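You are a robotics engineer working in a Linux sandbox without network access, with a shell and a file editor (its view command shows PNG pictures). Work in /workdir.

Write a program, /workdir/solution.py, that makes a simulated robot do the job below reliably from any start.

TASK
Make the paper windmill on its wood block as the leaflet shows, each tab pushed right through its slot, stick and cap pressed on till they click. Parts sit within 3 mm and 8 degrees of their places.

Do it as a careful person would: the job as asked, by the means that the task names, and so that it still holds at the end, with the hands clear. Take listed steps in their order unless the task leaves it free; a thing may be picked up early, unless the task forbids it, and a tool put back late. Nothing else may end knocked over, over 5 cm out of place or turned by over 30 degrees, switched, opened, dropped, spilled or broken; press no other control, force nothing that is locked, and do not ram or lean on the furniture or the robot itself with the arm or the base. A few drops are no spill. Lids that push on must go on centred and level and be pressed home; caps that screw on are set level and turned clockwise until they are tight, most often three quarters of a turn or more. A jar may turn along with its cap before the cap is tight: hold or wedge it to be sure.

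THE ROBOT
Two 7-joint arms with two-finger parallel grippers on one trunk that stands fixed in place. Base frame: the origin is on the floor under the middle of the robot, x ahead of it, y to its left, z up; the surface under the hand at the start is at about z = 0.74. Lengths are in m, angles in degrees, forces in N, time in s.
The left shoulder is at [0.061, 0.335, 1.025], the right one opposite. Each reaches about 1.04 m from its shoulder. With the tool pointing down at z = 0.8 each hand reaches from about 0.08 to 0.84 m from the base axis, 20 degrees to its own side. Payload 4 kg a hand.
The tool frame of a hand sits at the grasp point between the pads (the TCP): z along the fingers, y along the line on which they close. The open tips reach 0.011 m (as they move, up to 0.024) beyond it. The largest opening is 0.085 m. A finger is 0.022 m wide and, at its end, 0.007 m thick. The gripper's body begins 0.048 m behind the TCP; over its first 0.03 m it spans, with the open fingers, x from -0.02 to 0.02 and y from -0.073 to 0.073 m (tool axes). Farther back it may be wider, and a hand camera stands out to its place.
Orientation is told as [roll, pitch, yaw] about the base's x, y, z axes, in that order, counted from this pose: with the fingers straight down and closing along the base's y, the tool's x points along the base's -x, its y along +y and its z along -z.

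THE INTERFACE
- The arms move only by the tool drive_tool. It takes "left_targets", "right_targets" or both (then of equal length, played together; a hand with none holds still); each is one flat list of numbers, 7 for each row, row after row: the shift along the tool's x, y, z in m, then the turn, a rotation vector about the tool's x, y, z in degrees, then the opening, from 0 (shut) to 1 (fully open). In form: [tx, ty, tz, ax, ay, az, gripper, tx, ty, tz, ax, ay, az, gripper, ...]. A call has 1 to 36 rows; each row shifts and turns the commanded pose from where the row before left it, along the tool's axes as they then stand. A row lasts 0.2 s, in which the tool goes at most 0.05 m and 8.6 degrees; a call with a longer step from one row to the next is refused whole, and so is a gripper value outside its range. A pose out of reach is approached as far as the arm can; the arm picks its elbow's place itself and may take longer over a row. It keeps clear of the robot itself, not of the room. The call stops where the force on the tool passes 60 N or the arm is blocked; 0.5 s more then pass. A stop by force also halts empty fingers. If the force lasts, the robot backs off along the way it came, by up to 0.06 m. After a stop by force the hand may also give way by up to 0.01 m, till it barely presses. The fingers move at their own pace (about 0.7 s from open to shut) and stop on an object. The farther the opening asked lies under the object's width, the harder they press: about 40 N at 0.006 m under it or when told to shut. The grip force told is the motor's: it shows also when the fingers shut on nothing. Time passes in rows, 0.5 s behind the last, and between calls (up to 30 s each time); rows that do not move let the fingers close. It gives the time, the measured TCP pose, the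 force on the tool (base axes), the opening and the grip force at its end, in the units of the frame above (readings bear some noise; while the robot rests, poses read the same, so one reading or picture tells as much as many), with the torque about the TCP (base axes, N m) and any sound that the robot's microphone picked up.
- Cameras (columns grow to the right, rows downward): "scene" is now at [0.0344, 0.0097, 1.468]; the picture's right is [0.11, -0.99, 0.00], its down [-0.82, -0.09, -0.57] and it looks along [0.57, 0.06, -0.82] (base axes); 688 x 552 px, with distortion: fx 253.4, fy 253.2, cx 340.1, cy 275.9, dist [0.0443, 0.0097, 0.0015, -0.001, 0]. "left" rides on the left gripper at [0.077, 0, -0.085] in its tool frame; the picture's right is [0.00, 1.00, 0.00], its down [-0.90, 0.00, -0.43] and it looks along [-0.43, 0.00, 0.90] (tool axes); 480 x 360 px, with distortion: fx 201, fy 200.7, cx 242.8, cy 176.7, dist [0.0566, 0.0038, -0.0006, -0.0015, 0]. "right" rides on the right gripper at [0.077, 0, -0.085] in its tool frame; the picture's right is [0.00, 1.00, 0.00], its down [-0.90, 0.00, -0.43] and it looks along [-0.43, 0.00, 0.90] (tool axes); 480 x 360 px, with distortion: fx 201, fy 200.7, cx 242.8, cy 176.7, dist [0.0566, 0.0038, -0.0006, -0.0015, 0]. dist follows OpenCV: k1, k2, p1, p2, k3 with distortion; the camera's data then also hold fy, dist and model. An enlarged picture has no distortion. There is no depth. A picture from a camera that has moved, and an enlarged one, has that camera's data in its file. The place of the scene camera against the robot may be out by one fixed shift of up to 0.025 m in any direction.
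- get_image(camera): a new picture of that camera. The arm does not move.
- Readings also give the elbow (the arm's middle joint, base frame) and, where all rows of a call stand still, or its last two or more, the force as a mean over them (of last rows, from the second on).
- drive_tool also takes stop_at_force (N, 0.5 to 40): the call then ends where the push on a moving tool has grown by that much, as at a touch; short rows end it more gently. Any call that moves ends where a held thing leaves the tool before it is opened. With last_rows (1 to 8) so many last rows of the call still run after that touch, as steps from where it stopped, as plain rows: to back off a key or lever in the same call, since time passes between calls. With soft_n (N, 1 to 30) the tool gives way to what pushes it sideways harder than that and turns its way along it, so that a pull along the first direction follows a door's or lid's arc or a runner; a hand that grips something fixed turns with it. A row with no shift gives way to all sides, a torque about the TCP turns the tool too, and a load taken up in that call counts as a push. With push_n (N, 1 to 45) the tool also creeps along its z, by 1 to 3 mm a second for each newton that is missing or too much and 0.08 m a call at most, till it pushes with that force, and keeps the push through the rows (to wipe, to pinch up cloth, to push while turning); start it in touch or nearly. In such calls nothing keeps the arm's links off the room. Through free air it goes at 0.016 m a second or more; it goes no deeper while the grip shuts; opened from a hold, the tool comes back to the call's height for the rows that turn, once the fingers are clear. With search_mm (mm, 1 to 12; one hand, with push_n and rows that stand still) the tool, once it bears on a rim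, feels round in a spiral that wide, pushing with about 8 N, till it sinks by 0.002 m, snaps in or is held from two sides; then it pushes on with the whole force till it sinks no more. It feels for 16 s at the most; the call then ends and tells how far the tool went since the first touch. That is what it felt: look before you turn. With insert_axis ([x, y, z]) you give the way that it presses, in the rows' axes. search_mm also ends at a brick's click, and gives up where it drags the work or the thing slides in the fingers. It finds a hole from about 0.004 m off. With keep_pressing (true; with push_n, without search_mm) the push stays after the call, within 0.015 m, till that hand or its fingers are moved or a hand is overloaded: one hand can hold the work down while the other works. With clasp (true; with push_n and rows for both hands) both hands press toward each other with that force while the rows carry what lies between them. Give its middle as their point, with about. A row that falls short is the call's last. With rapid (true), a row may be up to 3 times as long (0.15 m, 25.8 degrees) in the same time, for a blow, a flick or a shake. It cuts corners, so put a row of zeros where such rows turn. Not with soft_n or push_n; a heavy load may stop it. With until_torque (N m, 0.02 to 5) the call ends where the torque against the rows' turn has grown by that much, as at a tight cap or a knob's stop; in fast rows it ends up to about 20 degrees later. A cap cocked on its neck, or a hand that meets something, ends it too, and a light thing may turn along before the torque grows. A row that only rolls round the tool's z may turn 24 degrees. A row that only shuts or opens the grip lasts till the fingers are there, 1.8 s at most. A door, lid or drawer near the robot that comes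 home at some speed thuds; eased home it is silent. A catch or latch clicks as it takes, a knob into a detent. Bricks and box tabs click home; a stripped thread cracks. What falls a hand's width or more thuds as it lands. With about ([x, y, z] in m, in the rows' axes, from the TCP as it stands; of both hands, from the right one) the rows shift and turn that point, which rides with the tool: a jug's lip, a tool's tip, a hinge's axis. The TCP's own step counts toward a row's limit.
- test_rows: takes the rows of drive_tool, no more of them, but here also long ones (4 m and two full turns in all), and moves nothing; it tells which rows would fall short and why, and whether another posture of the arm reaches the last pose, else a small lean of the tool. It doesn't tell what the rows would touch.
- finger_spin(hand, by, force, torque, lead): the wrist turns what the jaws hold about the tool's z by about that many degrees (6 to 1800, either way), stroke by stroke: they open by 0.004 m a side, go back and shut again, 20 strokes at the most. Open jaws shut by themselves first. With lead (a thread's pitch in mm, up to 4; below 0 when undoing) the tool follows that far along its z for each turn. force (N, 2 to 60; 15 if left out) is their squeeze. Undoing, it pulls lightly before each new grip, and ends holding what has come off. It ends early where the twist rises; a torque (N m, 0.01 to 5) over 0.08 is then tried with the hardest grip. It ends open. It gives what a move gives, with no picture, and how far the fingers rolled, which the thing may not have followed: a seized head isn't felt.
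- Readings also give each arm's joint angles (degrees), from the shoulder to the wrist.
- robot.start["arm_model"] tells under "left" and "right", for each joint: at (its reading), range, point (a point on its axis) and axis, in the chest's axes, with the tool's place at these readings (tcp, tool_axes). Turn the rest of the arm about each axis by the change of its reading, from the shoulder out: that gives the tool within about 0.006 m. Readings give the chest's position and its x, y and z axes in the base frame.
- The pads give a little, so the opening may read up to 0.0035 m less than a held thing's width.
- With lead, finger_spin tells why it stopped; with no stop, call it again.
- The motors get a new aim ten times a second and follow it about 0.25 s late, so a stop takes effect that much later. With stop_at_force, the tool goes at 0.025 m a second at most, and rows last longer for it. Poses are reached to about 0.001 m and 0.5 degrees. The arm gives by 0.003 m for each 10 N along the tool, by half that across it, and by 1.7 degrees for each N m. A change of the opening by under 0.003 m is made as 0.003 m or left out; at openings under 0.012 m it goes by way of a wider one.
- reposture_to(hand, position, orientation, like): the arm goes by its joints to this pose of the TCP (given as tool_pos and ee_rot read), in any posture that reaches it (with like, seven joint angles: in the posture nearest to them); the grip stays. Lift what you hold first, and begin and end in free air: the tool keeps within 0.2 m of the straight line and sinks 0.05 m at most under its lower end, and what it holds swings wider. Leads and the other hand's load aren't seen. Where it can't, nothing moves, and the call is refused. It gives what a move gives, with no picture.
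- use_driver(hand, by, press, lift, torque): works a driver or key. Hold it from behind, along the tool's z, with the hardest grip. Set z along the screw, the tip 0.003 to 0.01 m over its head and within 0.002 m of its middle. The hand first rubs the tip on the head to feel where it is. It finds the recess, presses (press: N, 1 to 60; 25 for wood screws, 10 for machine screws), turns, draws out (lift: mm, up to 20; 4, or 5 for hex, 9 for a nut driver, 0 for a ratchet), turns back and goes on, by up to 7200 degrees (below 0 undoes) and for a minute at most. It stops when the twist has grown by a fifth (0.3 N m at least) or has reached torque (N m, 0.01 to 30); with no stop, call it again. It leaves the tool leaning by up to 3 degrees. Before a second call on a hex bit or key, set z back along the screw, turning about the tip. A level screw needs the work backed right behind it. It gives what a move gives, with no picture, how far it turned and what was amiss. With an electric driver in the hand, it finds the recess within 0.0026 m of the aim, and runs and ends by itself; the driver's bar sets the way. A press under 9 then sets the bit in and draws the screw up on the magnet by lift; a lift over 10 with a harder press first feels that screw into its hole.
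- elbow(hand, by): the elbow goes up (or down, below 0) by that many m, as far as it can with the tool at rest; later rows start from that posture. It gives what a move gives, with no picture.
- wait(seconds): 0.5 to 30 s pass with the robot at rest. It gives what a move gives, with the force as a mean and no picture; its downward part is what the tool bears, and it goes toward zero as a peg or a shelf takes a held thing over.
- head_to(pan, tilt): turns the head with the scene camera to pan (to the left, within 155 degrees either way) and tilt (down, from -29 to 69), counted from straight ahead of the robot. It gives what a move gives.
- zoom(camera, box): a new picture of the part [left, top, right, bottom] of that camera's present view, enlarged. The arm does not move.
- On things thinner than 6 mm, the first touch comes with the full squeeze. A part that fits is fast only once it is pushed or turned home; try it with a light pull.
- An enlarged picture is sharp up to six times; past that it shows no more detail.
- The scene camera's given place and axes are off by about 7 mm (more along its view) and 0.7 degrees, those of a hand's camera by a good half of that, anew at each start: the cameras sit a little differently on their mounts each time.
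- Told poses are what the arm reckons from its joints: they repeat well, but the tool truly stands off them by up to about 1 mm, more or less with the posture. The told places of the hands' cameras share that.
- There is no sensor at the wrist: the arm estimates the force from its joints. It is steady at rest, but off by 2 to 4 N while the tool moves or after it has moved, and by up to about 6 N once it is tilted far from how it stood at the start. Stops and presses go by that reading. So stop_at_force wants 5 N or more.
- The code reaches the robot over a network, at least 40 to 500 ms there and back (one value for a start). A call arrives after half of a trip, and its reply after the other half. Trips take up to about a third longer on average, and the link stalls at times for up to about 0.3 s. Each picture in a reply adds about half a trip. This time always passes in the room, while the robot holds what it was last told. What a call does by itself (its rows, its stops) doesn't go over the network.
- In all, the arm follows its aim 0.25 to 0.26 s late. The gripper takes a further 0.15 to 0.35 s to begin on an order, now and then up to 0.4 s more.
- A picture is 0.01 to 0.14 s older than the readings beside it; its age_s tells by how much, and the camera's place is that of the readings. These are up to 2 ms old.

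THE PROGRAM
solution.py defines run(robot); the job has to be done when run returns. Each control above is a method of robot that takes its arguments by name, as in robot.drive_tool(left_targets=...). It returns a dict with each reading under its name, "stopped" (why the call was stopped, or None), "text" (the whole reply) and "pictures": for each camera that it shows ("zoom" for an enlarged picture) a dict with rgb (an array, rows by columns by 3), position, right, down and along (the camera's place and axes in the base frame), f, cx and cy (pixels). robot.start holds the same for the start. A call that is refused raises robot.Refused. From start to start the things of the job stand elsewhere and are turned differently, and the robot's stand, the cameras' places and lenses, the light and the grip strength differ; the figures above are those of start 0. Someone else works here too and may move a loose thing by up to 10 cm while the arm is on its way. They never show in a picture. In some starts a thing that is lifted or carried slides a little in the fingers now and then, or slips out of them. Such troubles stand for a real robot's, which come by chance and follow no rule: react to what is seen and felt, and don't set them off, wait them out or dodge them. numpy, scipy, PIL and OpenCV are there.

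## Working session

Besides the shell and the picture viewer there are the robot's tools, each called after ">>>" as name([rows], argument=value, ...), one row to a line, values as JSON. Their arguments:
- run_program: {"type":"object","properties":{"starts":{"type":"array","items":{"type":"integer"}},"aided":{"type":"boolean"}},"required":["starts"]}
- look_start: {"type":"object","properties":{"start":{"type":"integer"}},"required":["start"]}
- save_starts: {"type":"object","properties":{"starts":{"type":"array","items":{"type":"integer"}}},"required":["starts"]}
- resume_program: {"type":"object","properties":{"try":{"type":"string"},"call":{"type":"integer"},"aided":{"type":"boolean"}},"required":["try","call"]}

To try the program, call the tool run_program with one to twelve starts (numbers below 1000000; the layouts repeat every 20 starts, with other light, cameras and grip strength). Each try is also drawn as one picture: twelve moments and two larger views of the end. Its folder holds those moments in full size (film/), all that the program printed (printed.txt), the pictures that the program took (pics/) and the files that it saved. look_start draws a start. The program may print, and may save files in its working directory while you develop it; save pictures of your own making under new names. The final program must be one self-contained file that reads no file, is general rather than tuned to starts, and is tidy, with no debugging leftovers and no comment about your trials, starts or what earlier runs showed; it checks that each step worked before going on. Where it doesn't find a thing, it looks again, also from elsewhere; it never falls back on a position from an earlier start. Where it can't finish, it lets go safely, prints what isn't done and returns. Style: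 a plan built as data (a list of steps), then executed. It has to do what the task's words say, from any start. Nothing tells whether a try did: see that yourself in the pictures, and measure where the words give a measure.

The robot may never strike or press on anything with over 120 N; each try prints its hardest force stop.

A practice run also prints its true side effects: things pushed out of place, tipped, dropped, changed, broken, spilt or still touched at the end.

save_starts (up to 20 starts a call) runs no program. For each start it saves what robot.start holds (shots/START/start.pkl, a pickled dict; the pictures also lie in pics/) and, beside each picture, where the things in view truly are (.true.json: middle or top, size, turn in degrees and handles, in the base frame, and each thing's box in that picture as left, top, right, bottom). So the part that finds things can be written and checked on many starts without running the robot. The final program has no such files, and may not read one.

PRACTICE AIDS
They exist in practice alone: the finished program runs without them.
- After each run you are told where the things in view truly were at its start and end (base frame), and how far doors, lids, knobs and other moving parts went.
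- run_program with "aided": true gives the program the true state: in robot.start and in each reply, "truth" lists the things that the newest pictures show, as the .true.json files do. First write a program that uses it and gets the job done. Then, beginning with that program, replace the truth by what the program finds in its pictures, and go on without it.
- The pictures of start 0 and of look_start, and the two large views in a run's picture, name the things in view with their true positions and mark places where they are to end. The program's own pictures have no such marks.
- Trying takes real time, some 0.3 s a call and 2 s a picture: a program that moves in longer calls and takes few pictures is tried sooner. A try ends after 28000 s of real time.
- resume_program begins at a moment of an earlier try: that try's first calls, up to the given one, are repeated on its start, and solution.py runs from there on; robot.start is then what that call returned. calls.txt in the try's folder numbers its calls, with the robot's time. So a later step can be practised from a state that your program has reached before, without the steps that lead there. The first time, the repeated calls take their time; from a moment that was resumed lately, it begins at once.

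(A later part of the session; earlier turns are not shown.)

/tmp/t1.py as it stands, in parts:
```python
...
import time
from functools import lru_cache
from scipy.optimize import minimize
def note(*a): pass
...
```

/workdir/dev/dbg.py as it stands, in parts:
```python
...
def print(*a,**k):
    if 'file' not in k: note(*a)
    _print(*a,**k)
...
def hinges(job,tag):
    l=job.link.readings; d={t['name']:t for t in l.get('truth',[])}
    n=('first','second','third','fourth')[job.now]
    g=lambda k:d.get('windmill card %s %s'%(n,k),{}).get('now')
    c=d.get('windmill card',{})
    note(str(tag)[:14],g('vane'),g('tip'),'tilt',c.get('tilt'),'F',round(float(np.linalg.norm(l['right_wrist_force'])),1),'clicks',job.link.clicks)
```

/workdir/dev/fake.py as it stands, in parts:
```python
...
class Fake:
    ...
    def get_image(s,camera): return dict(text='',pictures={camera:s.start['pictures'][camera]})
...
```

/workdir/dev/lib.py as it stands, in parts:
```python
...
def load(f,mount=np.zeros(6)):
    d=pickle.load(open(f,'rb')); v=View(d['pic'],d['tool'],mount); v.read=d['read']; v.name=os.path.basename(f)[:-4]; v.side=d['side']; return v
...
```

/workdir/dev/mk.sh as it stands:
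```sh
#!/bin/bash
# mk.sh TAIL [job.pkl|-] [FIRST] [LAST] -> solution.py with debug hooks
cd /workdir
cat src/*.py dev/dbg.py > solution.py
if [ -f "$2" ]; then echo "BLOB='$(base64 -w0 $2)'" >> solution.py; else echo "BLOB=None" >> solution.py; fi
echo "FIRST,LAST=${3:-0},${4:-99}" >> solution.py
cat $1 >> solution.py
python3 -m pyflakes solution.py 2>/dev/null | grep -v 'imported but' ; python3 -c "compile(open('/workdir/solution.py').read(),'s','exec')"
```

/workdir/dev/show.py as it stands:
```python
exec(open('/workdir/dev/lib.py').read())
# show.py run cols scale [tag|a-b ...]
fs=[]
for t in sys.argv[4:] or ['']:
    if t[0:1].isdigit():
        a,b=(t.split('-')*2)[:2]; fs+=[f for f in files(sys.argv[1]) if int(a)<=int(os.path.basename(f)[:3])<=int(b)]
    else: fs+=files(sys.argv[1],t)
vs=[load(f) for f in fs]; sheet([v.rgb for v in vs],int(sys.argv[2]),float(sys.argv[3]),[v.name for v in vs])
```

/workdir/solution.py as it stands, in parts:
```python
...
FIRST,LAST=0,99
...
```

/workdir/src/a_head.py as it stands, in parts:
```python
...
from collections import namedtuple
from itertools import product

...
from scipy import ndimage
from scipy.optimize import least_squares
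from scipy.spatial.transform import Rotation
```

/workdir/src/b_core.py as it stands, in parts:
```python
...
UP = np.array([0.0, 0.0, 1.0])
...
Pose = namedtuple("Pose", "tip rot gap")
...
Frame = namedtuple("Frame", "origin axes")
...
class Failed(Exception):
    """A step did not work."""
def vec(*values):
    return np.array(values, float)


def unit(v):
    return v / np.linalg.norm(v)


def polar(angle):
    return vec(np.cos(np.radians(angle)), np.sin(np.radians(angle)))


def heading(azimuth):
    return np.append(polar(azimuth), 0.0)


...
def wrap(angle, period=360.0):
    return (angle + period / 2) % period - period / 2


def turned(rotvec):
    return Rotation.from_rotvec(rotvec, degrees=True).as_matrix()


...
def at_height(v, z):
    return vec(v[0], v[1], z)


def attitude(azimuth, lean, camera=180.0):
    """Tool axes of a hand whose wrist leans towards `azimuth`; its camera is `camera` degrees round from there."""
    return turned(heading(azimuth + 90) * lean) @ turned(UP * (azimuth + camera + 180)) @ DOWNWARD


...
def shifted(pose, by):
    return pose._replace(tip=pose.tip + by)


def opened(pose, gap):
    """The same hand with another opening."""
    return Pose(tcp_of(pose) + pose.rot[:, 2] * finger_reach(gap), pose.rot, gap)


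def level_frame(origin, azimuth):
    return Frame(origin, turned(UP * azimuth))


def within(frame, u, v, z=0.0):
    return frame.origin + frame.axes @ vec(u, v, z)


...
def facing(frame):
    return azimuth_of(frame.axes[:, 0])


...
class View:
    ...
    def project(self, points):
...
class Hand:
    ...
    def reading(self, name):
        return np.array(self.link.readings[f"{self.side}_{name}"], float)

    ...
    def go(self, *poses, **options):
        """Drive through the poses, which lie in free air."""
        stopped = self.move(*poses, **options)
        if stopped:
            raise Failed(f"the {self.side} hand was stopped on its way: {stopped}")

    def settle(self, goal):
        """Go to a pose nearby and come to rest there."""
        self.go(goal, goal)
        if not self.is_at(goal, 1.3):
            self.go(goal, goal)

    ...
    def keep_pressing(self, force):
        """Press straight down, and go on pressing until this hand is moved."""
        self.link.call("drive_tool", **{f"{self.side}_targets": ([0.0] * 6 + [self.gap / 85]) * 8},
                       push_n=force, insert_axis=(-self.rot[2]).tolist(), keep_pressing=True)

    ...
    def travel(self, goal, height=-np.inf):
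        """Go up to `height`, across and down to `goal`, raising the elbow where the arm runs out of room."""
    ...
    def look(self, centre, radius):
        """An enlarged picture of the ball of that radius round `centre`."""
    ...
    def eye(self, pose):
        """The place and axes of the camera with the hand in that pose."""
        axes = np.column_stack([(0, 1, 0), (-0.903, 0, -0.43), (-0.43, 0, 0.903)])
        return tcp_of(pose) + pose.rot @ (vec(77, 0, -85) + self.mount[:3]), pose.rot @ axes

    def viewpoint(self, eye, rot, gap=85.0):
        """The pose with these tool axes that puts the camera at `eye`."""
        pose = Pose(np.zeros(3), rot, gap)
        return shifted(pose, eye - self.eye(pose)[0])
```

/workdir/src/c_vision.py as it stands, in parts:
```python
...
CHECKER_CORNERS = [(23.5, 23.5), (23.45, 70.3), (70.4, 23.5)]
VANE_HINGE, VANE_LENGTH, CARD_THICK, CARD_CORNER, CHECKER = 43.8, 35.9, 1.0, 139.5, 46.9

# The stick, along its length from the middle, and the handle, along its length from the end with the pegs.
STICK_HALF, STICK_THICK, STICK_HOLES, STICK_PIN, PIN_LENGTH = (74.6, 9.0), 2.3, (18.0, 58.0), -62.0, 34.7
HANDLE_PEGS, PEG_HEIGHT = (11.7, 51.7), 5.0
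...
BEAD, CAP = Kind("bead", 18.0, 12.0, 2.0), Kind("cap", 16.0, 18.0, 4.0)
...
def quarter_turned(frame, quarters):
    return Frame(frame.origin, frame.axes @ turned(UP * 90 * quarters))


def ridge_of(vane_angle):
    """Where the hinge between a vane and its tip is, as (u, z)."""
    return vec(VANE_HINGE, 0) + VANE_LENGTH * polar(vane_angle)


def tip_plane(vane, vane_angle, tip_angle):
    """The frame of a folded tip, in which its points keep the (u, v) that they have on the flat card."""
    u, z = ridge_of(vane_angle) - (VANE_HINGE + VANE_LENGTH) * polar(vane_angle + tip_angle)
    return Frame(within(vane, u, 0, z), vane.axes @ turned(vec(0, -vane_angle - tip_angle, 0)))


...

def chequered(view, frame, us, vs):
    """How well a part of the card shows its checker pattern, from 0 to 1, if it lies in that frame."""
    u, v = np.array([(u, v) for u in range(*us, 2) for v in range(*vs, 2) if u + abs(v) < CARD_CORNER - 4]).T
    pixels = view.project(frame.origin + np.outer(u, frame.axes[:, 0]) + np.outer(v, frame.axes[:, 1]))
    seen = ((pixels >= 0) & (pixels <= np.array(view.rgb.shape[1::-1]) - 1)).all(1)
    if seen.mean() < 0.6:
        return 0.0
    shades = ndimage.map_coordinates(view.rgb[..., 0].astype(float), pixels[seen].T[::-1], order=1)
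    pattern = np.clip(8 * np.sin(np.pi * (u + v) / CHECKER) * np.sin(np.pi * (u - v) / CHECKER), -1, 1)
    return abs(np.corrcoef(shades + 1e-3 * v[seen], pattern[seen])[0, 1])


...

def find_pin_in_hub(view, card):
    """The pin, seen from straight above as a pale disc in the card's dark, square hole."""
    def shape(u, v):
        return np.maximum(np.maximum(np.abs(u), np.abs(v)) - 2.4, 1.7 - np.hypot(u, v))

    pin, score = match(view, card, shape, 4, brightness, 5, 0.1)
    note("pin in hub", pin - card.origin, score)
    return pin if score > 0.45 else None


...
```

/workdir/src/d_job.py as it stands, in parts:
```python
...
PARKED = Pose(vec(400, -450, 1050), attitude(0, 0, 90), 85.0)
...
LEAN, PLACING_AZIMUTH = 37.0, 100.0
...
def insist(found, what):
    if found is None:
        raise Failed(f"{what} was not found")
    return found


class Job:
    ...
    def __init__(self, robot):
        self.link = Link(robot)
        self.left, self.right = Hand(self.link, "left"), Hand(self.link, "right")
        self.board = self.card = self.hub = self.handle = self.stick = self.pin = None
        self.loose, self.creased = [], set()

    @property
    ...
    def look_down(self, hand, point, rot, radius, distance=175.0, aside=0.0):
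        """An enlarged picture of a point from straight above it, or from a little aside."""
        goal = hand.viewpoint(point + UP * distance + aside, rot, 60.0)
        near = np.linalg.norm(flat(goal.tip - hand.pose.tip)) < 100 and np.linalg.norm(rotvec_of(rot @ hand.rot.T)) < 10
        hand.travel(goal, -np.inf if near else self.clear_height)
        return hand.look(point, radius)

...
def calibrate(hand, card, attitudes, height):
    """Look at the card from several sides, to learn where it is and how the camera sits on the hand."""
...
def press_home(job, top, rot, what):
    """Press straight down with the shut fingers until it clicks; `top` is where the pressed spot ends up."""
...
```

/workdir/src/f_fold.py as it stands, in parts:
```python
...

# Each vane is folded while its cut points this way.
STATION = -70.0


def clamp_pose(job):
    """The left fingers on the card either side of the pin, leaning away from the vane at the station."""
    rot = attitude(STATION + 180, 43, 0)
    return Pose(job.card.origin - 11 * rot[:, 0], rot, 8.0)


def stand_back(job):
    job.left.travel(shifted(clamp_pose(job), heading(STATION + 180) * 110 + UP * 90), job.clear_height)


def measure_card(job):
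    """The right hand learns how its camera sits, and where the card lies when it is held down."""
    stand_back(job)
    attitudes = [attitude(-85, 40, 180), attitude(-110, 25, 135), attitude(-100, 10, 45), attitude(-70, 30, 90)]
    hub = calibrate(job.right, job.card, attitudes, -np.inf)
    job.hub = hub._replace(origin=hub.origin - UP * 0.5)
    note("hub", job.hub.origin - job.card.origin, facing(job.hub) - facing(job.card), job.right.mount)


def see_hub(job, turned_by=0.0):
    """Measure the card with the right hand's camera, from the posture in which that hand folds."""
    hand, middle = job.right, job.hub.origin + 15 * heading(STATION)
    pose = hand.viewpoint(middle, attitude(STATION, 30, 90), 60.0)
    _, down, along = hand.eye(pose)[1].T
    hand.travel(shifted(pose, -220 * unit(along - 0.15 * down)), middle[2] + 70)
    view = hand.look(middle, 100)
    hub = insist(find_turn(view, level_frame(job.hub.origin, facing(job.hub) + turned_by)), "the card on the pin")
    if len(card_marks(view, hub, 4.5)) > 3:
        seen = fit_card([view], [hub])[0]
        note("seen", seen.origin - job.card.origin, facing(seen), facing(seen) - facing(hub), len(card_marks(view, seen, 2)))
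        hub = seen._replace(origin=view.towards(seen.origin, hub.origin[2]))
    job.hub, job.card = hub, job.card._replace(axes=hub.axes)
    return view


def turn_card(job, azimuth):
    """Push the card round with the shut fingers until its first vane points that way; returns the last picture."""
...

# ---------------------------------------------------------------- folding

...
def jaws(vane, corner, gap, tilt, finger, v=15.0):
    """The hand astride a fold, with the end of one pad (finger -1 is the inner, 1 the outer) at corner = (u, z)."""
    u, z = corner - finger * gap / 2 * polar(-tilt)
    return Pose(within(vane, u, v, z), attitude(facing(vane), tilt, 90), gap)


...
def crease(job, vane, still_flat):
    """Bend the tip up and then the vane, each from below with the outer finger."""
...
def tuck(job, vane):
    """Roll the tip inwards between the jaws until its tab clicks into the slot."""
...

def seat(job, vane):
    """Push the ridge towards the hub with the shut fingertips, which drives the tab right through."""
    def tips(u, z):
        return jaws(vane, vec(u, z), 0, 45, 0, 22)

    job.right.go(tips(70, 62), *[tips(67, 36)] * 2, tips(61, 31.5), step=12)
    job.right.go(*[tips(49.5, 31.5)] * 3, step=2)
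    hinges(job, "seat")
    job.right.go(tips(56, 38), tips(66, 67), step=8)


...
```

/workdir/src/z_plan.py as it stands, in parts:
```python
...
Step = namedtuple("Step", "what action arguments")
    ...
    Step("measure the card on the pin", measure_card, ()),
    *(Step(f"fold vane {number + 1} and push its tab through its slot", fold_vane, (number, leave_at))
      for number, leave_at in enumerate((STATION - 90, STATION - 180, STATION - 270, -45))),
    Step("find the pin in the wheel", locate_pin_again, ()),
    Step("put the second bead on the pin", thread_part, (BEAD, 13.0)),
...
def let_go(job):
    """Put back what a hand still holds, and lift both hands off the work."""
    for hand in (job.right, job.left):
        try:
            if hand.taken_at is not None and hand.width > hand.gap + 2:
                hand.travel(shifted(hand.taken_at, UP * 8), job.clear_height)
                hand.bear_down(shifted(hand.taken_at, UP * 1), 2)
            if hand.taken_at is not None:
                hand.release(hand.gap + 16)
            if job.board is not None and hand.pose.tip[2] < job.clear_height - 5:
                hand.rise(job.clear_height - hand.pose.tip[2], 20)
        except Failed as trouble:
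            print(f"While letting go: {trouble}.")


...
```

```bash
cd /workdir && python3 - <<'EOF'
import re
p='src/c_vision.py'; s=open(p).read()
a=s.index('def chequered('); b=s.index('def find_pin_in_hub')
s=s[:a]+'''@lru_cache(maxsize=None)
def checker_pairs(region, reach):
    """Pairs of points on the card that mirror each other in an edge of its pattern; the first ones are all of one shade."""
    pairs = []
    for line, along, off, side in product(range(-1, 4), np.arange(-70, 140, 3.0), np.linspace(reach / 5, reach, 4), (1, -1)):
        shade = np.sin(np.pi * along / CHECKER) * (-1) ** line
        across = line * CHECKER + np.sign(shade) * vec(off, -off) * np.sqrt(2)
        pair = np.column_stack([across + along, side * (across - along)]) / 2
        if abs(shade) > 0.15 and (region[0] < pair).all() and (pair < region[1]).all() and np.abs(pair).sum(1).max() < CARD_CORNER - 3:
            pairs.append(pair)
    return np.array(pairs)


def chequered(view, frame, region, reach):
    """How well a region of the card shows its pattern if it lies in that frame: 1, or -1 with the shades swapped."""
    pixels = view.project(frame.origin + checker_pairs(region, reach) @ frame.axes[:, :2].T)
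    one, other = ndimage.map_coordinates(view.rgb[..., 0], pixels.T[::-1], float, order=1, cval=np.nan)
    return np.nan_to_num(np.tanh((one - other) / (one + other + 10) / 0.04)).mean()


def strips_seen(view, card, reach):
    """The same for the four strips that never fold; a quarter turn swaps their shades."""
    return np.mean([chequered(view, quarter_turned(card, quarter), STRIP, reach) * (-1) ** quarter for quarter in range(4)])


def find_wheel(view, guess, shade):
    """The frame of the card on the pin, flat or folded, within a quarter turn of `guess`."""
    def frame(x):
        return level_frame(guess.origin + vec(x[0], x[1], 0), facing(guess) + x[2])

    def misfit(x, reach):
        return -shade * strips_seen(view, frame(x), reach)

    best = min((vec(0, 0, turn) for turn in range(-90, 90, 2)), key=lambda x: misfit(x, 5))
    for reach in (5, 2):
        simplex = best + np.r_[np.zeros((1, 3)), np.eye(3)] * reach / 3
        best = minimize(misfit, best, (reach,), "Nelder-Mead", options={"initial_simplex": simplex, "xatol": 0.05, "fatol": 0.01}).x
    note("wheel", best, -misfit(best, 2))
    return frame(best) if misfit(best, 2) < -0.35 else None


def fold_angle(view, vane):
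    """The angle of a vane whose tab is in its slot, from where its tip is seen; 0 if the tip is not seen there."""
    angles = np.arange(66.0, 89.0)
    scores = np.array([abs(chequered(view, tip_plane(vane, angle), TIP, 2.5)) for angle in angles])
    return angles[scores > scores.max() - 0.04].mean() if scores.max() > 0.75 else 0.0


'''+s[b:]
s=s.replace('''def tip_plane(vane, vane_angle, tip_angle):
    """The frame of a folded tip, in which its points keep the (u, v) that they have on the flat card."""
    u, z = ridge_of(vane_angle) - (VANE_HINGE + VANE_LENGTH) * polar(vane_angle + tip_angle)
    return Frame(within(vane, u, 0, z), vane.axes @ turned(vec(0, -vane_angle - tip_angle, 0)))
''','''def tip_plane(vane, vane_angle):
    """The frame of a tip whose tab is in the slot; its points keep the (u, v) that they have on the flat card."""
    slope = 229.3 + 0.48 * (vane_angle - SHUT_ANGLE)
    u, z = ridge_of(vane_angle) - (VANE_HINGE + VANE_LENGTH) * polar(slope)
    return Frame(within(vane, u, 0, z), vane.axes @ turned(vec(0, -slope, 0)))
''')
s=s.replace('''43.8, 35.9, 1.0, 139.5, 46.9
''','''43.8, 35.9, 1.0, 139.5, 46.9
# Regions of it, by their least and greatest (u, v), and the angle of a vane whose tab is right through.
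STRIP, TIP, SHUT_ANGLE = ((5, -41), (125, -3)), ((82, 3), (122, 58)), 80.0
''')
open(p,'w').write(s)
p='src/a_head.py'; s=open(p).read()
s=s.replace('from itertools','from functools import lru_cache\nfrom itertools').replace('import least_squares','import least_squares, minimize')
open(p,'w').write(s)

p='src/f_fold.py'; s=open(p).read()
a=s.index('# Each vane is folded while'); b=s.index('# ---------------------------------------------------------------- folding')
s=s[:a]+'''# Each vane is folded while its cut points this way.
STATION = -70.0
# The lean and the force with which the left hand holds the card down: folded vanes must pass under it, or the right hand work beside it.
FOR_TURNING, FOR_FOLDING = (30.0, 10.0), (40.0, 22.0)


def clamp_pose(job, lean):
    """The left fingers on the card either side of the pin, leaning away from the vane at the station."""
    rot = attitude(STATION + 180, lean, 0)
    return Pose(job.card.origin - 11 * rot[:, 0], rot, 9.0)


def drawn_back(pose, by):
    return shifted(pose, -by * pose.rot[:, 2])


def hold_down(job, hold):
    """Press the card onto the bead; half folded, it would tip over if it were left alone."""
    if job.hold == hold:
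        return
    hand, (lean, force) = job.left, hold
    clamp = clamp_pose(job, lean)
    if job.hold is None:
        hand.travel(drawn_back(clamp, 45), job.card.origin[2] + 45)
        hand.settle(drawn_back(clamp, 3))
    else:
        hand.go(clamp, turn=4)
    job.hold = hold
    hand.keep_pressing(force)
    note("clamp", hand.pose.tip - clamp.tip, hand.reading("wrist_force"), hand.width)


def let_up(job):
    """Take the left hand off the card, and out of the right camera's way."""
    if job.hold is not None:
        job.hold = None
        job.left.go(drawn_back(opened(job.left.pose, 13), 3), drawn_back(opened(job.left.pose, 13), 45), step=8)
    job.left.travel(shifted(clamp_pose(job, 40), heading(STATION + 180) * 110 + UP * 90), job.clear_height)


def measure_card(job):
    """The right hand learns how its camera sits, and where the card lies."""
    let_up(job)
    attitudes = [attitude(-85, 40, 180), attitude(-110, 25, 135), attitude(-100, 10, 45), attitude(-70, 30, 90)]
    hub = calibrate(job.right, job.card, attitudes, -np.inf)
    job.shade = np.sign(strips_seen(job.right.look(hub.origin, 100), hub, 5))
    job.hub = hub._replace(origin=hub.origin - UP * 0.5)
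    note("hub", job.hub.origin - job.card.origin, facing(job.hub) - facing(job.card), job.right.mount, job.shade)


def see_hub(job, turned_by=0.0):
    """Measure the card with the right hand's camera, from the posture in which that hand folds."""
    hand, middle = job.right, job.hub.origin + 15 * heading(STATION)
    pose = hand.viewpoint(middle, attitude(STATION, 30, 90), 60.0)
    _, down, along = hand.eye(pose)[1].T
    hand.travel(shifted(pose, -220 * unit(along - 0.15 * down)), middle[2] + 70)
    view = hand.look(middle, 100)
    job.hub = insist(find_wheel(view, job.hub, job.shade), "the card on the pin")
    job.card = job.card._replace(axes=job.hub.axes)
    return view


def push_round(job, by):
    """Turn the card by pushing the edge of a strip with the shut fingers."""
    hand = job.right
    number = round(wrap(-110 - by / 2 - facing(job.hub)) / 90) % 4
    u, v, normal = (112, -27.5, -45) if by > 0 else (105, -1, 90) if number in job.creased else (107, 32.5, 45)

    def pusher(angle, clear=0.0):
        frame = level_frame(job.hub.origin, facing(job.hub) + 90 * number + angle)
        azimuth = facing(frame) + wrap(normal - 90, 180)
        return Pose(within(frame, *(vec(u, v) + (11 + clear) * polar(normal)), -6.5), attitude(azimuth, 12, 90), 0.0)

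    hand.travel(shifted(pusher(0, 8), UP * 14), job.hub.origin[2] + 60)
    hand.go(pusher(0, 8), step=8)
    hand.go(*(pusher(angle) for angle in np.linspace(0, by, int(abs(by) / 6) + 2)), pusher(by), pusher(by, 8), step=8)
    job.hub = level_frame(job.hub.origin, facing(job.hub) + by / 2)
    hand.go(shifted(hand.pose, UP * 65), step=25)


def turn_card(job, azimuth):
    """Turn the card until its first vane points that way."""
    for _ in range(8):
        see_hub(job)
        by = wrap(azimuth - facing(job.hub))
        note("to turn", by)
        if abs(by) < 4:
            return
        push_round(job, np.clip(by, -100, 100))
    raise Failed("the card did not turn as far as it should")


'''+s[b:]
s=s.replace('def see_hub(job, turned_by=0.0):','def see_hub(job):')
a=s.index('def seat(job'); 
s=s[:a]+'''def seat(job, vane, depth):
    """Push the ridge towards the hub with the shut fingertips, as far as u = `depth`."""
    def tips(u, z):
        return jaws(vane, vec(u, z), 0, 45, 0, 22)

    job.right.travel(tips(70, 62))
    job.right.go(*[tips(67, 36)] * 2, tips(61, 31.5), step=12)
    job.right.go(*[tips(depth, 31.5)] * 3, step=2)
    hinges(job, ("seat", depth))
    job.right.go(tips(56, 38), tips(66, 67), step=8)


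def fold_vane(job, number):
    """Bring a vane to the station, fold it, and drive its tab right through the slot."""
    job.now = number
    hold_down(job, FOR_TURNING)
    turn_card(job, STATION - 90 * number)
    hold_down(job, FOR_FOLDING)
    if not fold_angle(see_hub(job), quarter_turned(job.hub, number)):
        still_flat = number not in job.creased
        job.creased.add(number)
        crease(job, quarter_turned(job.hub, number), still_flat)
        tuck(job, quarter_turned(job.hub, number))
    depth = 47.5
    for _ in range(3):
        seat(job, quarter_turned(job.hub, number), depth)
        angle = fold_angle(see_hub(job), quarter_turned(job.hub, number))
        hinges(job, ("seen", angle))
        if angle == 0:
            raise Failed("the tab has come out of its slot")
        if angle > SHUT_ANGLE - 1.5:
            return
        depth -= min(0.6 * (SHUT_ANGLE + 2 - angle), 3)
    raise Failed("the tab did not go right through its slot")


# ---------------------------------------------------------------- finishing

def loose_tabs(view, wheel):
    angles = [fold_angle(view, quarter_turned(wheel, number)) for number in range(4)]
    note("angles", angles)
    return [number for number, angle in enumerate(angles) if angle < SHUT_ANGLE - 6]


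def true_up(job):
    """Turn the wheel to stand as on the leaflet, and fold again any vane whose tab has worked loose."""
    for _ in range(3):
        hold_down(job, FOR_TURNING)
        turn_card(job, facing(job.board) - 45)
        let_up(job)
        loose = loose_tabs(see_hub(job), job.hub)
        if not loose:
            return
        for number in loose:
            fold_vane(job, number)
    raise Failed("the tabs do not stay in their slots")


def see_wheel(job):
    """Look straight down on the folded wheel with the left hand's camera, the right hand being out of the way."""
    job.right.travel(PARKED, job.clear_height)
    view = job.look_down(job.left, job.card.origin, attitude(PLACING_AZIMUTH, LEAN), 100, 230)
    job.card = insist(find_wheel(view, job.card, job.shade), "the wheel")
    loose_tabs(view, job.card)
    return view


def locate_pin_again(job):
    see_wheel(job)
    view = job.look_down(job.left, job.card.origin, attitude(PLACING_AZIMUTH, LEAN), 15, 185)
    note("pin was", job.pin - job.card.origin)
    find_pin_in_hub(view, job.card)
    job.look_down(job.left, job.card.origin, attitude(PLACING_AZIMUTH, LEAN), 15, 185, vec(30, 0, 0))
    job.pin = at_height(job.card.origin, job.pin[2])


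def press_cap(job):
    press_home(job, job.pin + UP * (2 * BEAD.height + CARD_THICK + CAP.height), attitude(PLACING_AZIMUTH, LEAN), "the cap")


def check_windmill(job):
    see_wheel(job)
'''
open(p,'w').write(s)
p='src/z_plan.py'; s=open(p).read()
s=s.replace('''fold_vane, (number, leave_at))
      for number, leave_at in enumerate((STATION - 90, STATION - 180, STATION - 270, -45))),
''','''fold_vane, (number,)) for number in range(4)),
    Step("turn the wheel to stand as on the leaflet", true_up, ()),
''')
s=s.replace('''    for hand in (job.right, job.left):
        try:
''','''    for hand in (job.right, job.left):
        if hand is job.left and job.hold is not None:
            continue
        try:
''')
open(p,'w').write(s)
p='src/d_job.py'; s=open(p).read()
s=s.replace('''        self.loose, self.creased = [], set()
''','''        self.loose, self.creased, self.shade, self.hold = [], set(), 1, None
''')
open(p,'w').write(s)
EOF
dev/mk.sh dev/t1.py runs/028_start13/job_s5.pkl 6 99; grep -n "saved s5" runs/028_start*/printed.txt
```

```text
runs/028_start1/printed.txt:24:== saved s5 after call 81 t 138.6
runs/028_start13/printed.txt:24:== saved s5 after call 78 t 151.3
runs/028_start4/printed.txt:23:== saved s5 after call 82 t 137.5
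runs/028_start5/printed.txt:24:== saved s5 after call 78 t 128.2
```

>>> resume_program(try="028_start13", call=78, aided=true)

```text
start 13: the program ran to its end; ended at 855 s after 349 calls; force stops 0; side effects: none; picture: runs/029_start13/film.png
truly, at the start (base frame, m): hub bead middle [0.454, 0.387, 0.757], turned 140.0 degrees; hub bead middle [0.719, 0.405, 0.757], turned -89.0 degrees; windmill card middle [0.575, 0.115, 0.776], turned -45.0 degrees; pinned stick middle [0.577, 0.28, 0.781], turned 0.0 degrees; pin cap middle [0.686, 0.336, 0.76], turned -21.0 degrees; windmill card fourth tip middle [0.521, 0.029, 0.776], turned to -0.0 degrees (shut 149.0, open 0.0); windmill card third vane middle [0.503, 0.129, 0.776], turned to -0.0 degrees (shut 80.0, open 0.0); windmill card fourth vane middle [0.561, 0.043, 0.776], turned to -0.0 degrees (shut 80.0, open 0.0); windmill card third tip middle [0.489, 0.169, 0.776], turned to -0.0 degrees (shut 149.0, open 0.0); paper windmill board middle [0.575, -0.005, 0.765], turned -90.0 degrees; windmill card second vane middle [0.589, 0.187, 0.776], turned to -0.0 degrees (shut 80.0, open 0.0); windmill card second tip middle [0.629, 0.201, 0.776], turned to -0.0 degrees (shut 149.0, open 0.0); windmill card first vane middle [0.647, 0.101, 0.776], turned to -0.0 degrees (shut 80.0, open 0.0); windmill card first tip middle [0.661, 0.061, 0.776], turned to -0.0 degrees (shut 149.0, open 0.0)
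truly, at the end (base frame, m): hub bead middle [0.575, -0.124, 0.813], turned -70.0 degrees; windmill card middle [0.574, -0.124, 0.806], turned -43.0 degrees; pinned stick middle [0.575, -0.187, 0.809], turned -89.0 degrees; pin cap middle [0.574, -0.125, 0.829], turned -89.0 degrees; windmill card second tip middle [0.584, -0.08, 0.826], turned to 149.1 degrees (shut 149.0, open 0.0); windmill card third tip middle [0.532, -0.115, 0.827], turned to 148.3 degrees (shut 149.0, open 0.0); windmill card first tip middle [0.618, -0.134, 0.827], turned to 149.0 degrees (shut 149.0, open 0.0); windmill card fourth tip middle [0.565, -0.167, 0.827], turned to 149.2 degrees (shut 149.0, open 0.0); windmill card second vane middle [0.578, -0.061, 0.822], turned to 77.5 degrees (shut 80.0, open 0.0); windmill card third vane middle [0.512, -0.121, 0.823], turned to 80.4 degrees (shut 80.0, open 0.0); windmill card first vane middle [0.637, -0.128, 0.822], turned to 75.7 degrees (shut 80.0, open 0.0); windmill card fourth vane middle [0.572, -0.186, 0.823], turned to 80.0 degrees (shut 80.0, open 0.0); paper windmill board middle [0.575, -0.005, 0.765], turned -90.0 degrees; bamboo handle middle [0.575, -0.298, 0.791], turned -90.0 degrees; paper windmill leaflet middle [0.915, -0.087, 0.873], turned -77.0 degrees
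truly, parts that move: windmill card fourth tip turns from 149 (shut) to 0 (open) degrees: -0 at the start, -0 to 149.7 on the way, 149.2 at the end; windmill card third vane turns from 80 (shut) to 0 (open) degrees: -0 at the start, -0.2 to 88.4 on the way, 80.4 at the end; windmill card fourth vane turns from 80 (shut) to 0 (open) degrees: -0 at the start, -0 to 87.9 on the way, 80 at the end; windmill card third tip turns from 149 (shut) to 0 (open) degrees: -0 at the start, -0 to 154.7 on the way, 148.3 at the end; windmill card second vane turns from 80 (shut) to 0 (open) degrees: -0 at the start, -0.1 to 86.8 on the way, 77.5 at the end; windmill card second tip turns from 149 (shut) to 0 (open) degrees: -0 at the start, -0 to 154.6 on the way, 149.1 at the end; windmill card first vane turns from 80 (shut) to 0 (open) degrees: -0 at the start, -0.1 to 89.9 on the way, 75.7 at the end; windmill card first tip turns from 149 (shut) to 0 (open) degrees: -0 at the start, -0 to 153.4 on the way, 149 at the end
Trying to fold vane 1 and push its tab through its slot: the tab did not go right through its slot.
Trying to fold vane 1 and push its tab through its slot: the tab did not go right through its slot.
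Trying to fold vane 2 and push its tab through its slot: the tab did not go right through its slot.
Trying to fold vane 2 and push its tab through its slot: the tab did not go right through its slot.
Trying to fold vane 2 and push its tab through its slot: the tab did not go right through its slot.
   call 348 stopped in row 7 (right hand): the held thing left the tool; the commanded pose is now the
Trying to fold vane 4 and push its tab through its slot: the right hand was stopped on its way: stopped in row 7 (right hand): the held thing left the tool; the commanded pose is now the measured one.
```

```bash
cd /workdir && grep -v "wheel\|((" runs/029_start13/notes.txt | cut -c1-130 | head -130
```

```text
#89 hub [ 0.25 -0.58 -0.04] 0.13 [  8.15  -3.92 -12.47   0.27  -0.14  -0.03] 1.0
#89 == saved s6 t 174.6
#92 settle 2 [1.16 0.63 1.01] [ 0.  -0.   0.1]
#93 clamp [ 1.85  0.99 -1.39] [-0.6  1.   9.6] 9.2
#95 to turn -16.27
#101 to turn 0.9
#103 clamp [ 2.31  0.11 -2.05] [-0.4  3.4 20.8] 9.2
#106 A 8.5 114.4 tilt 1 F 2.8 clicks 0
#109 B 89.9 57.5 tilt 2 F 1.9 clicks 0
#110 C- 43.6 57.5 tilt 1 F 1.8 clicks 0
#111 C 50.9 140.8 tilt 1 F 1.9 clicks 0
#119 ('seat', 47.5) 76.4 152.0 tilt 2 F 5.5 clicks 1
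#122 ('seen', np.fl 76.4 152.0 tilt 1 F 1.6 clicks 1
#125 ('seat', 44.5) 78.0 151.5 tilt 3 F 6.3 clicks 1
#128 ('seen', np.fl 78.0 151.4 tilt 1 F 2.0 clicks 1
#131 ('seat', np.fl 78.2 151.4 tilt 4 F 7.9 clicks 1
#134 ('seen', np.fl 78.2 151.3 tilt 1 F 2.1 clicks 1
#134 Trying to fold vane 1 and push its tab through its slot: the tab did not go right through its slot.
#136 clamp [-0.36  0.48 -1.34] [ 2.  -0.2 10. ] 9.2
#137 to turn 0.13
#139 clamp [ 0.7   0.   -1.92] [-0.9  1.  22.8] 9.2
#144 ('seat', 47.5) 78.4 151.2 tilt 2 F 3.6 clicks 1
#147 ('seen', np.fl 78.4 151.2 tilt 1 F 1.6 clicks 1
#150 ('seat', np.fl 78.5 151.1 tilt 4 F 5.4 clicks 1
#153 ('seen', np.fl 78.5 151.1 tilt 1 F 0.4 clicks 1
#156 ('seat', np.fl 78.6 151.0 tilt 4 F 6.9 clicks 1
#159 ('seen', np.fl 78.7 151.0 tilt 1 F 2.6 clicks 1
#159 Trying to fold vane 1 and push its tab through its slot: the tab did not go right through its slot.
#161 clamp [-1.21  0.52 -1.42] [ 1.3 -0.5  9.4] 9.2
#162 to turn -0.46
#164 clamp [ 0.03 -0.49 -1.73] [-1.   3.1 21.4] 9.2
#169 ('seat', 47.5) 78.6 150.9 tilt 2 F 4.2 clicks 1
#172 ('seen', np.fl 78.6 150.9 tilt 1 F 1.6 clicks 1
#172 == saved s7 t 335.2
#174 clamp [-0.87 -0.   -1.6 ] [2.3 0.6 9.8] 9.2
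#175 to turn -90.38
#181 to turn -1.12
#183 clamp [ 0.38 -2.04 -2.07] [-0.3  0.8 23.1] 9.6
#186 A 7.7 113.0 tilt 1 F 1.4 clicks 1
#189 B 86.8 56.7 tilt 2 F 2.2 clicks 1
#190 C- 42.2 56.7 tilt 0 F 1.6 clicks 1
#191 C 50.5 137.3 tilt 0 F 3.3 clicks 1
#198 ('seat', 47.5) 70.6 153.7 tilt 0 F 7.0 clicks 2
#201 ('seen', np.fl 70.6 153.7 tilt 0 F 1.8 clicks 2
#204 ('seat', 44.5) 73.2 152.9 tilt 0 F 6.9 clicks 2
#207 ('seen', np.fl 73.3 152.9 tilt 0 F 2.3 clicks 2
#210 ('seat', 41.5) 78.0 151.5 tilt 0 F 9.0 clicks 2
#213 ('seen', np.fl 78.0 151.4 tilt 1 F 2.1 clicks 2
#213 Trying to fold vane 2 and push its tab through its slot: the tab did not go right through its slot.
#215 clamp [-0.53 -0.   -1.36] [ 1.4 -2.7  9.7] 9.2
#216 to turn -2.55
#218 clamp [ 0.35 -0.48 -1.93] [-0.8 -1.1 21.7] 9.6
#223 ('seat', 47.5) 78.0 151.3 tilt 1 F 3.6 clicks 2
#226 ('seen', np.fl 77.9 151.3 tilt 0 F 1.5 clicks 2
#229 ('seat', 44.5) 78.4 151.2 tilt 1 F 8.6 clicks 2
#232 ('seen', np.fl 78.3 151.2 tilt 0 F 1.7 clicks 2
#235 ('seat', np.fl 78.5 151.1 tilt 1 F 7.6 clicks 2
#238 ('seen', np.fl 78.5 151.1 tilt 0 F 2.7 clicks 2
#238 Trying to fold vane 2 and push its tab through its slot: the tab did not go right through its slot.
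#240 clamp [-0.12 -0.04 -1.54] [-0.1 -3.3  9.2] 9.2
#241 to turn -2.8
#243 clamp [ 0.47 -0.17 -1.81] [ 0.9 -3.9 22.2] 9.6
#247 ('seat', 47.5) 78.4 151.0 tilt 1 F 4.8 clicks 2
#250 ('seen', np.fl 78.4 151.0 tilt 0 F 1.7 clicks 2
#253 ('seat', np.fl 78.7 150.9 tilt 1 F 5.4 clicks 2
#256 ('seen', np.fl 78.6 150.9 tilt 0 F 2.6 clicks 2
#259 ('seat', np.fl 79.0 150.8 tilt 1 F 9.2 clicks 2
#262 ('seen', np.fl 78.9 150.7 tilt 0 F 1.1 clicks 2
#262 Trying to fold vane 2 and push its tab through its slot: the tab did not go right through its slot.
#264 clamp [-0.3   0.15 -1.68] [ 0.4 -3.  10.3] 9.2
#265 to turn -2.78
#267 clamp [ 0.5  -0.13 -1.8 ] [-1.6 -3.3 21.1] 9.6
#271 ('seat', 47.5) 78.8 150.6 tilt 1 F 5.7 clicks 2
#274 ('seen', np.fl 78.8 150.6 tilt 0 F 1.6 clicks 2
#277 ('seat', np.fl 79.3 150.5 tilt 0 F 7.1 clicks 2
#280 ('seen', np.fl 79.3 150.5 tilt 0 F 1.0 clicks 2
#280 == saved s8 t 545.0
#282 clamp [-0.52  0.68 -1.38] [-0.1 -5.  10.2] 9.2
#283 to turn -91.83
#289 to turn 0.43
#291 clamp [ 1.98  1.21 -1.92] [-3.5  3.9 22.4] 9.2
#295 A 6.7 114.0 tilt 2 F 2.2 clicks 2
#298 B 88.4 57.1 tilt 2 F 3.3 clicks 2
#299 C- 42.4 57.1 tilt 1 F 0.5 clicks 2
#300 C 50.2 140.8 tilt 1 F 2.4 clicks 2
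#308 ('seat', 47.5) 76.3 152.0 tilt 0 F 8.0 clicks 3
#311 ('seen', np.fl 76.3 152.0 tilt 0 F 1.6 clicks 3
#314 ('seat', 44.5) 78.1 151.5 tilt 0 F 8.6 clicks 3
#317 ('seen', np.fl 78.1 151.4 tilt 0 F 1.6 clicks 3
#320 ('seat', 41.5) 81.4 148.9 tilt 1 F 9.8 clicks 3
#323 ('seen', np.fl 81.4 148.9 tilt 1 F 1.8 clicks 3
#323 == saved s9 t 637.2
#325 clamp [ 0.09  0.59 -1.42] [ 0.7  0.6 10. ] 9.2
#326 to turn -90.99
#332 to turn -0.28
#334 clamp [ 0.18 -1.94 -1.89] [-1.6  1.4 22.7] 9.6
#338 A 8.7 113.1 tilt 0 F 2.4 clicks 3
#341 B 87.9 56.5 tilt 1 F 2.8 clicks 3
#342 C- 42.7 56.5 tilt 1 F 2.1 clicks 3
#343 C 53.0 139.8 tilt 1 F 2.3 clicks 3
#348    call 348 stopped in row 7 (right hand): the held thing left the tool; the commanded pose is now the
#348 Trying to fold vane 4 and push its tab through its slot: the right hand was stopped on its way: stopped in row 7 (right hand)
#351 clamp [-0.36 -0.14 -1.58] [ 0.2 -3.7 10.1] 7.8
#353 to turn -1.52
#355 clamp [ 0.63 -0.69 -1.94] [-1.7  0.3 21.9] 8.1
#360 ('seat', 47.5) 80.3 149.5 tilt 1 F 5.3 clicks 5
#363 ('seen', np.fl 80.3 149.5 tilt 0 F 1.5 clicks 5
#363 == saved s10 t 724.4
#365 clamp [-1.13  0.15 -1.42] [ 3.4 -3.8  9.8] 7.8
#366 to turn -67.01
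#372 to turn -0.63
#376 angles [np.float64(78.0), np.float64(77.5), np.float64(77.0), np.float64(79.5)]
#376 == saved s11 t 751.3
#380 angles [np.float64(74.0), np.float64(76.5), np.float64(79.5), np.float64(79.5)]
#382 pin was [  1.42  -0.5  -13.  ]
#382 pin in hub [-0.31  0.12  0.  ] 0.56
#384 == saved s12 t 766.3
#393 take [-0.33 -0.15  0.04] 18.1
#397 held [ 1.3  -1.92  0.  ] 243.25
#399 entered -0.37 [-0.05 -0.05 -5.37] [ 0.3 -2.6  0. ]
#400 down False [0.24 0.22 0.57] [ 0.6 -2.2  0.5] 5
#402 == saved s13 t 808.4
#412 take [0.25 0.1  0.49] 15.9
#415 held [ 0.47 -0.72  0.  ] 172.39
#417 entered -0.39 [-0.11 -0.66 -5.39] [-0.9 -2.1  0.7]
#418 down False [-0.21 -0.66  1.11] [-0.3 -4.1  0.2] 5
#420 == saved s14 t 843.7
#423 press 5 [ 1.35 -0.76  1.03] [-1.6  1.7  7.3] 5
#424 press 7 [ 1.52 -0.18 -0.54] [-1.5  2.8 15.8] 6
#425 == saved s15 t 852.5
```

View /workdir/runs/029_start13/film.png

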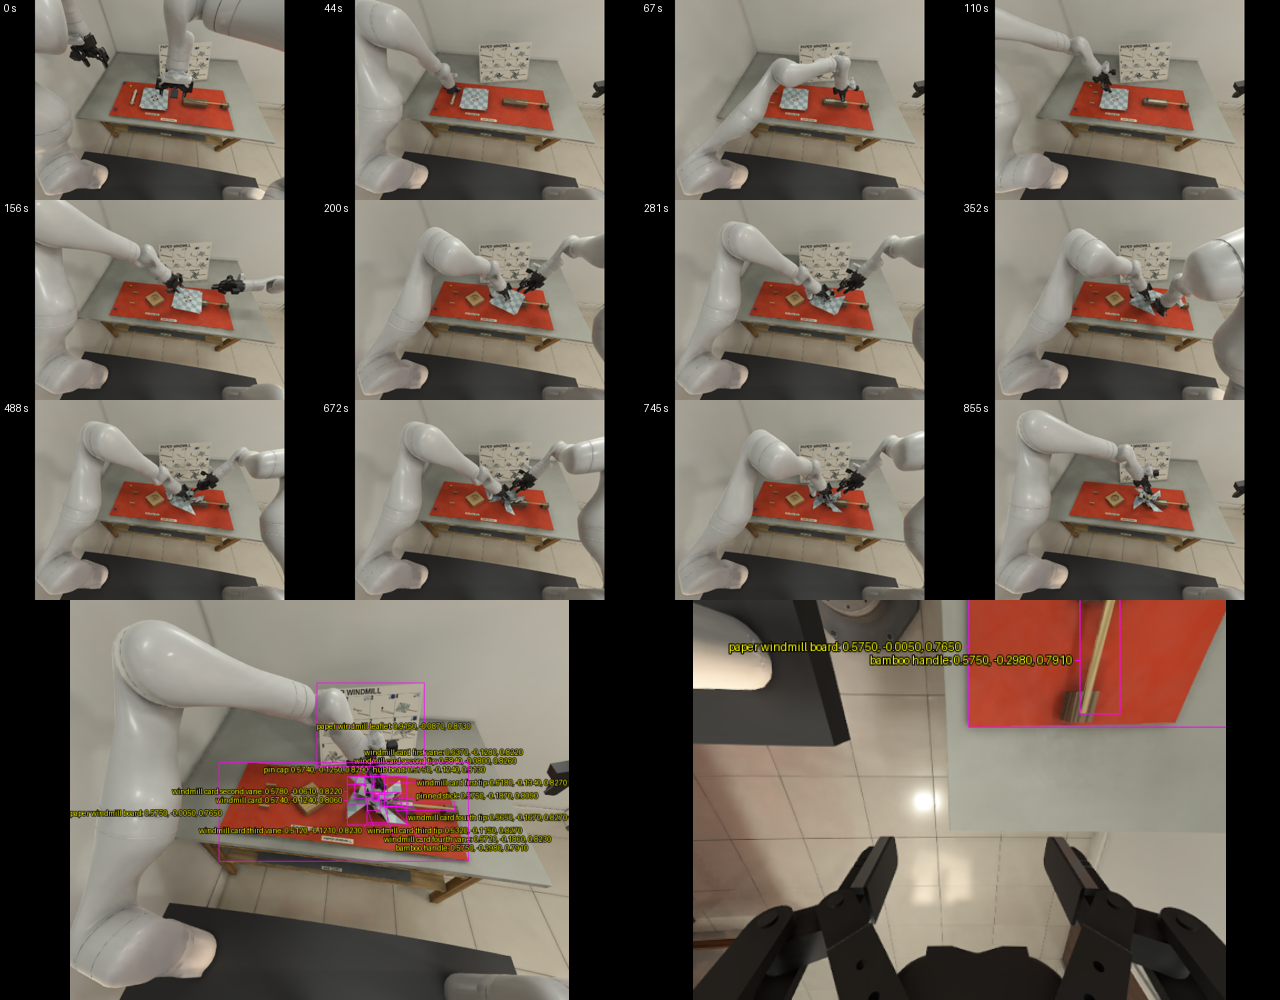

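```bash
cd /workdir
cat > /tmp/t4.py <<'EOF'
exec(open('/workdir/dev/lib.py').read())
last=-99
for f in sorted(glob.glob(f'runs/{sys.argv[1]}/v/*.pkl')):
    v=load(f); d={t['name']:t for t in v.read.get('truth',[])}
    if v.read['t']-last<35: continue
    last=v.read['t']; o=[]
    for n in ('first','second','third','fourth'):
        a,b=(d.get('windmill card %s %s'%(n,k),{}).get('now') for k in('vane','tip'))
        o.append('%5.1f/%5.1f d%4.1f'%(a,b,0.5-35.9*np.sin(np.radians(a))-50.3*np.sin(np.radians(a+b))) if a and b and a>30 else ' '*17)
    print(v.name,v.read['t'],' | '.join(o))
EOF
python3 /tmp/t4.py 029_start13; tail -3 runs/029_start13/calls.txt
cat > dev/x2.py <<'EOF'
def run(robot):
    for i in range(25):
        robot.wait(seconds=30); r=robot.wait(seconds=30); d={t['name']:t for t in robot.get_image(camera='left')['truth']}; o=[]
        for n in ('first','second','third','fourth'):
            a,b=(d.get('windmill card %s %s'%(n,k),{}).get('now') for k in('vane','tip'))
            o.append('%5.1f/%5.1f d%4.1f'%(a,b,0.5-35.9*np.sin(np.radians(a))-50.3*np.sin(np.radians(a+b))) if a and b and a>30 else ' '*17)
        if i%2==0: print(r['t'],' | '.join(o),[l for l in r['text'].splitlines() if l.startswith('heard')])
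        if i==14: break
EOF
dev/mk.sh dev/x2.py -
```

```text
082_s6 163.2                   |                   |                   |                  
101_s7 199.8                   |                   |                   |                  
122_s7 248.6  76.4/152.0 d 3.2 |                   |                   |                  
147_s7 292.2  78.4/151.2 d 3.6 |                   |                   |                  
172_s7 335.2  78.6/150.9 d 3.6 |                   |                   |                  
201_s8 406.1  78.1/150.5 d 3.1 |  70.6/153.7 d 1.8 |                   |                  
226_s8 449.1  77.8/150.3 d 2.8 |  77.9/151.3 d 3.5 |                   |                  
250_s8 491.6  77.5/150.1 d 2.6 |  78.4/151.0 d 3.5 |                   |                  
274_s8 534.3  77.2/149.9 d 2.3 |  78.8/150.6 d 3.5 |                   |                  
293_s9 572.4  76.9/149.8 d 2.1 |  79.0/150.3 d 3.4 |                   |                  
311_s9 615.7  76.6/149.6 d 1.9 |  78.7/150.0 d 3.1 |  76.3/152.0 d 3.2 |                  
332_s10 658.7  76.3/149.4 d 1.6 |  78.3/149.8 d 2.8 |  81.2/148.8 d 3.6 |                  
353_s10 707.6  76.0/149.1 d 1.3 |  78.0/149.4 d 2.4 |  80.8/148.5 d 3.2 |  80.4/149.6 d 3.6
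372_s11 745.0  75.8/149.0 d 1.1 |  77.7/149.2 d 2.2 |  80.5/148.4 d 3.0 |  80.1/149.3 d 3.3
389_s13 780.8                   |                   |  80.5/148.4 d 3.0 |  80.1/149.3 d 3.3
406_s14 816.0                   |                   |  80.5/148.3 d 2.9 |  80.1/149.3 d 3.3
427_s16 854.6  75.7/149.0 d 1.1 |  77.5/149.1 d 2.0 |  80.4/148.3 d 2.9 |  80.0/149.2 d 3.2
425 852.5 s drive_tool
426 854.6 s drive_tool
427 854.9 s zoom
```

>>> resume_program(try="029_start13", call=427, aided=true)

```text
start 13: the program ran to its end; ended at 1789 s after 45 calls; force stops 0; side effects: none; picture: runs/030_start13/film.png
truly, at the start (base frame, m): hub bead middle [0.454, 0.387, 0.757], turned 140.0 degrees; hub bead middle [0.719, 0.405, 0.757], turned -89.0 degrees; windmill card middle [0.575, 0.115, 0.776], turned -45.0 degrees; pinned stick middle [0.577, 0.28, 0.781], turned 0.0 degrees; pin cap middle [0.686, 0.336, 0.76], turned -21.0 degrees; windmill card fourth tip middle [0.521, 0.029, 0.776], turned to -0.0 degrees (shut 149.0, open 0.0); windmill card third vane middle [0.503, 0.129, 0.776], turned to -0.0 degrees (shut 80.0, open 0.0); windmill card fourth vane middle [0.561, 0.043, 0.776], turned to -0.0 degrees (shut 80.0, open 0.0); windmill card third tip middle [0.489, 0.169, 0.776], turned to -0.0 degrees (shut 149.0, open 0.0); paper windmill board middle [0.575, -0.005, 0.765], turned -90.0 degrees; windmill card second vane middle [0.589, 0.187, 0.776], turned to -0.0 degrees (shut 80.0, open 0.0); windmill card second tip middle [0.629, 0.201, 0.776], turned to -0.0 degrees (shut 149.0, open 0.0); windmill card first vane middle [0.647, 0.101, 0.776], turned to -0.0 degrees (shut 80.0, open 0.0); windmill card first tip middle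 [0.661, 0.061, 0.776], turned to -0.0 degrees (shut 149.0, open 0.0)
truly, at the end (base frame, m): hub bead middle [0.575, -0.124, 0.813], turned -70.0 degrees; windmill card middle [0.574, -0.124, 0.806], turned -43.0 degrees; pinned stick middle [0.575, -0.187, 0.809], turned -89.0 degrees; pin cap middle [0.574, -0.125, 0.829], turned -89.0 degrees; windmill card second tip middle [0.584, -0.08, 0.826], turned to 149.1 degrees (shut 149.0, open 0.0); windmill card third tip middle [0.532, -0.115, 0.827], turned to 148.3 degrees (shut 149.0, open 0.0); windmill card first tip middle [0.618, -0.134, 0.827], turned to 149.0 degrees (shut 149.0, open 0.0); windmill card fourth tip middle [0.565, -0.167, 0.827], turned to 149.2 degrees (shut 149.0, open 0.0); windmill card second vane middle [0.578, -0.061, 0.822], turned to 77.5 degrees (shut 80.0, open 0.0); windmill card third vane middle [0.512, -0.121, 0.823], turned to 80.4 degrees (shut 80.0, open 0.0); windmill card first vane middle [0.637, -0.128, 0.822], turned to 75.7 degrees (shut 80.0, open 0.0); windmill card fourth vane middle [0.572, -0.186, 0.823], turned to 80.0 degrees (shut 80.0, open 0.0); paper windmill board middle [0.575, -0.005, 0.765], turned -90.0 degrees; bamboo handle middle [0.575, -0.298, 0.791], turned -90.0 degrees; paper windmill leaflet middle [0.915, -0.087, 0.873], turned -77.0 degrees
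truly, parts that move: windmill card fourth tip turns from 149 (shut) to 0 (open) degrees: -0 at the start, -0 to 149.7 on the way, 149.2 at the end; windmill card third vane turns from 80 (shut) to 0 (open) degrees: -0 at the start, -0.2 to 88.4 on the way, 80.4 at the end; windmill card fourth vane turns from 80 (shut) to 0 (open) degrees: -0 at the start, -0 to 87.9 on the way, 80 at the end; windmill card third tip turns from 149 (shut) to 0 (open) degrees: -0 at the start, -0 to 154.7 on the way, 148.3 at the end; windmill card second vane turns from 80 (shut) to 0 (open) degrees: -0 at the start, -0.1 to 86.8 on the way, 77.5 at the end; windmill card second tip turns from 149 (shut) to 0 (open) degrees: -0 at the start, -0 to 154.6 on the way, 149.1 at the end; windmill card first vane turns from 80 (shut) to 0 (open) degrees: -0 at the start, -0.1 to 89.9 on the way, 75.7 at the end; windmill card first tip turns from 149 (shut) to 0 (open) degrees: -0 at the start, -0 to 153.4 on the way, 149 at the end
916.8  75.7/149.0 d 1.1 |  77.5/149.1 d 2.0 |  80.4/148.3 d 2.9 |  80.0/149.2 d 3.2 []
1041.3  75.7/149.0 d 1.1 |  77.5/149.1 d 2.0 |  80.4/148.3 d 2.9 |  80.0/149.2 d 3.2 []
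1165.8  75.7/149.0 d 1.1 |  77.5/149.1 d 2.0 |  80.4/148.3 d 2.9 |  80.0/149.2 d 3.2 []
1290.3  75.7/149.0 d 1.1 |  77.5/149.1 d 2.0 |  80.4/148.3 d 2.9 |  80.0/149.2 d 3.2 []
1415.0  75.7/149.0 d 1.1 |  77.5/149.1 d 2.0 |  80.4/148.3 d 2.9 |  80.0/149.2 d 3.2 []
1539.5  75.7/149.0 d 1.1 |  77.5/149.1 d 2.0 |  80.4/148.3 d 2.9 |  80.0/149.2 d 3.2 []
1664.0  75.7/149.0 d 1.1 |  77.5/149.1 d 2.0 |  80.4/148.3 d 2.9 |  80.0/149.2 d 3.2 []
1788.5  75.7/149.0 d 1.1 |  77.5/149.1 d 2.0 |  80.4/148.3 d 2.9 |  80.0/149.2 d 3.2 []
```

```bash
cd /workdir
python3 dev/show.py 029_start13 3 1.0 376-384 397 415 427
```

```text
(no output)
```

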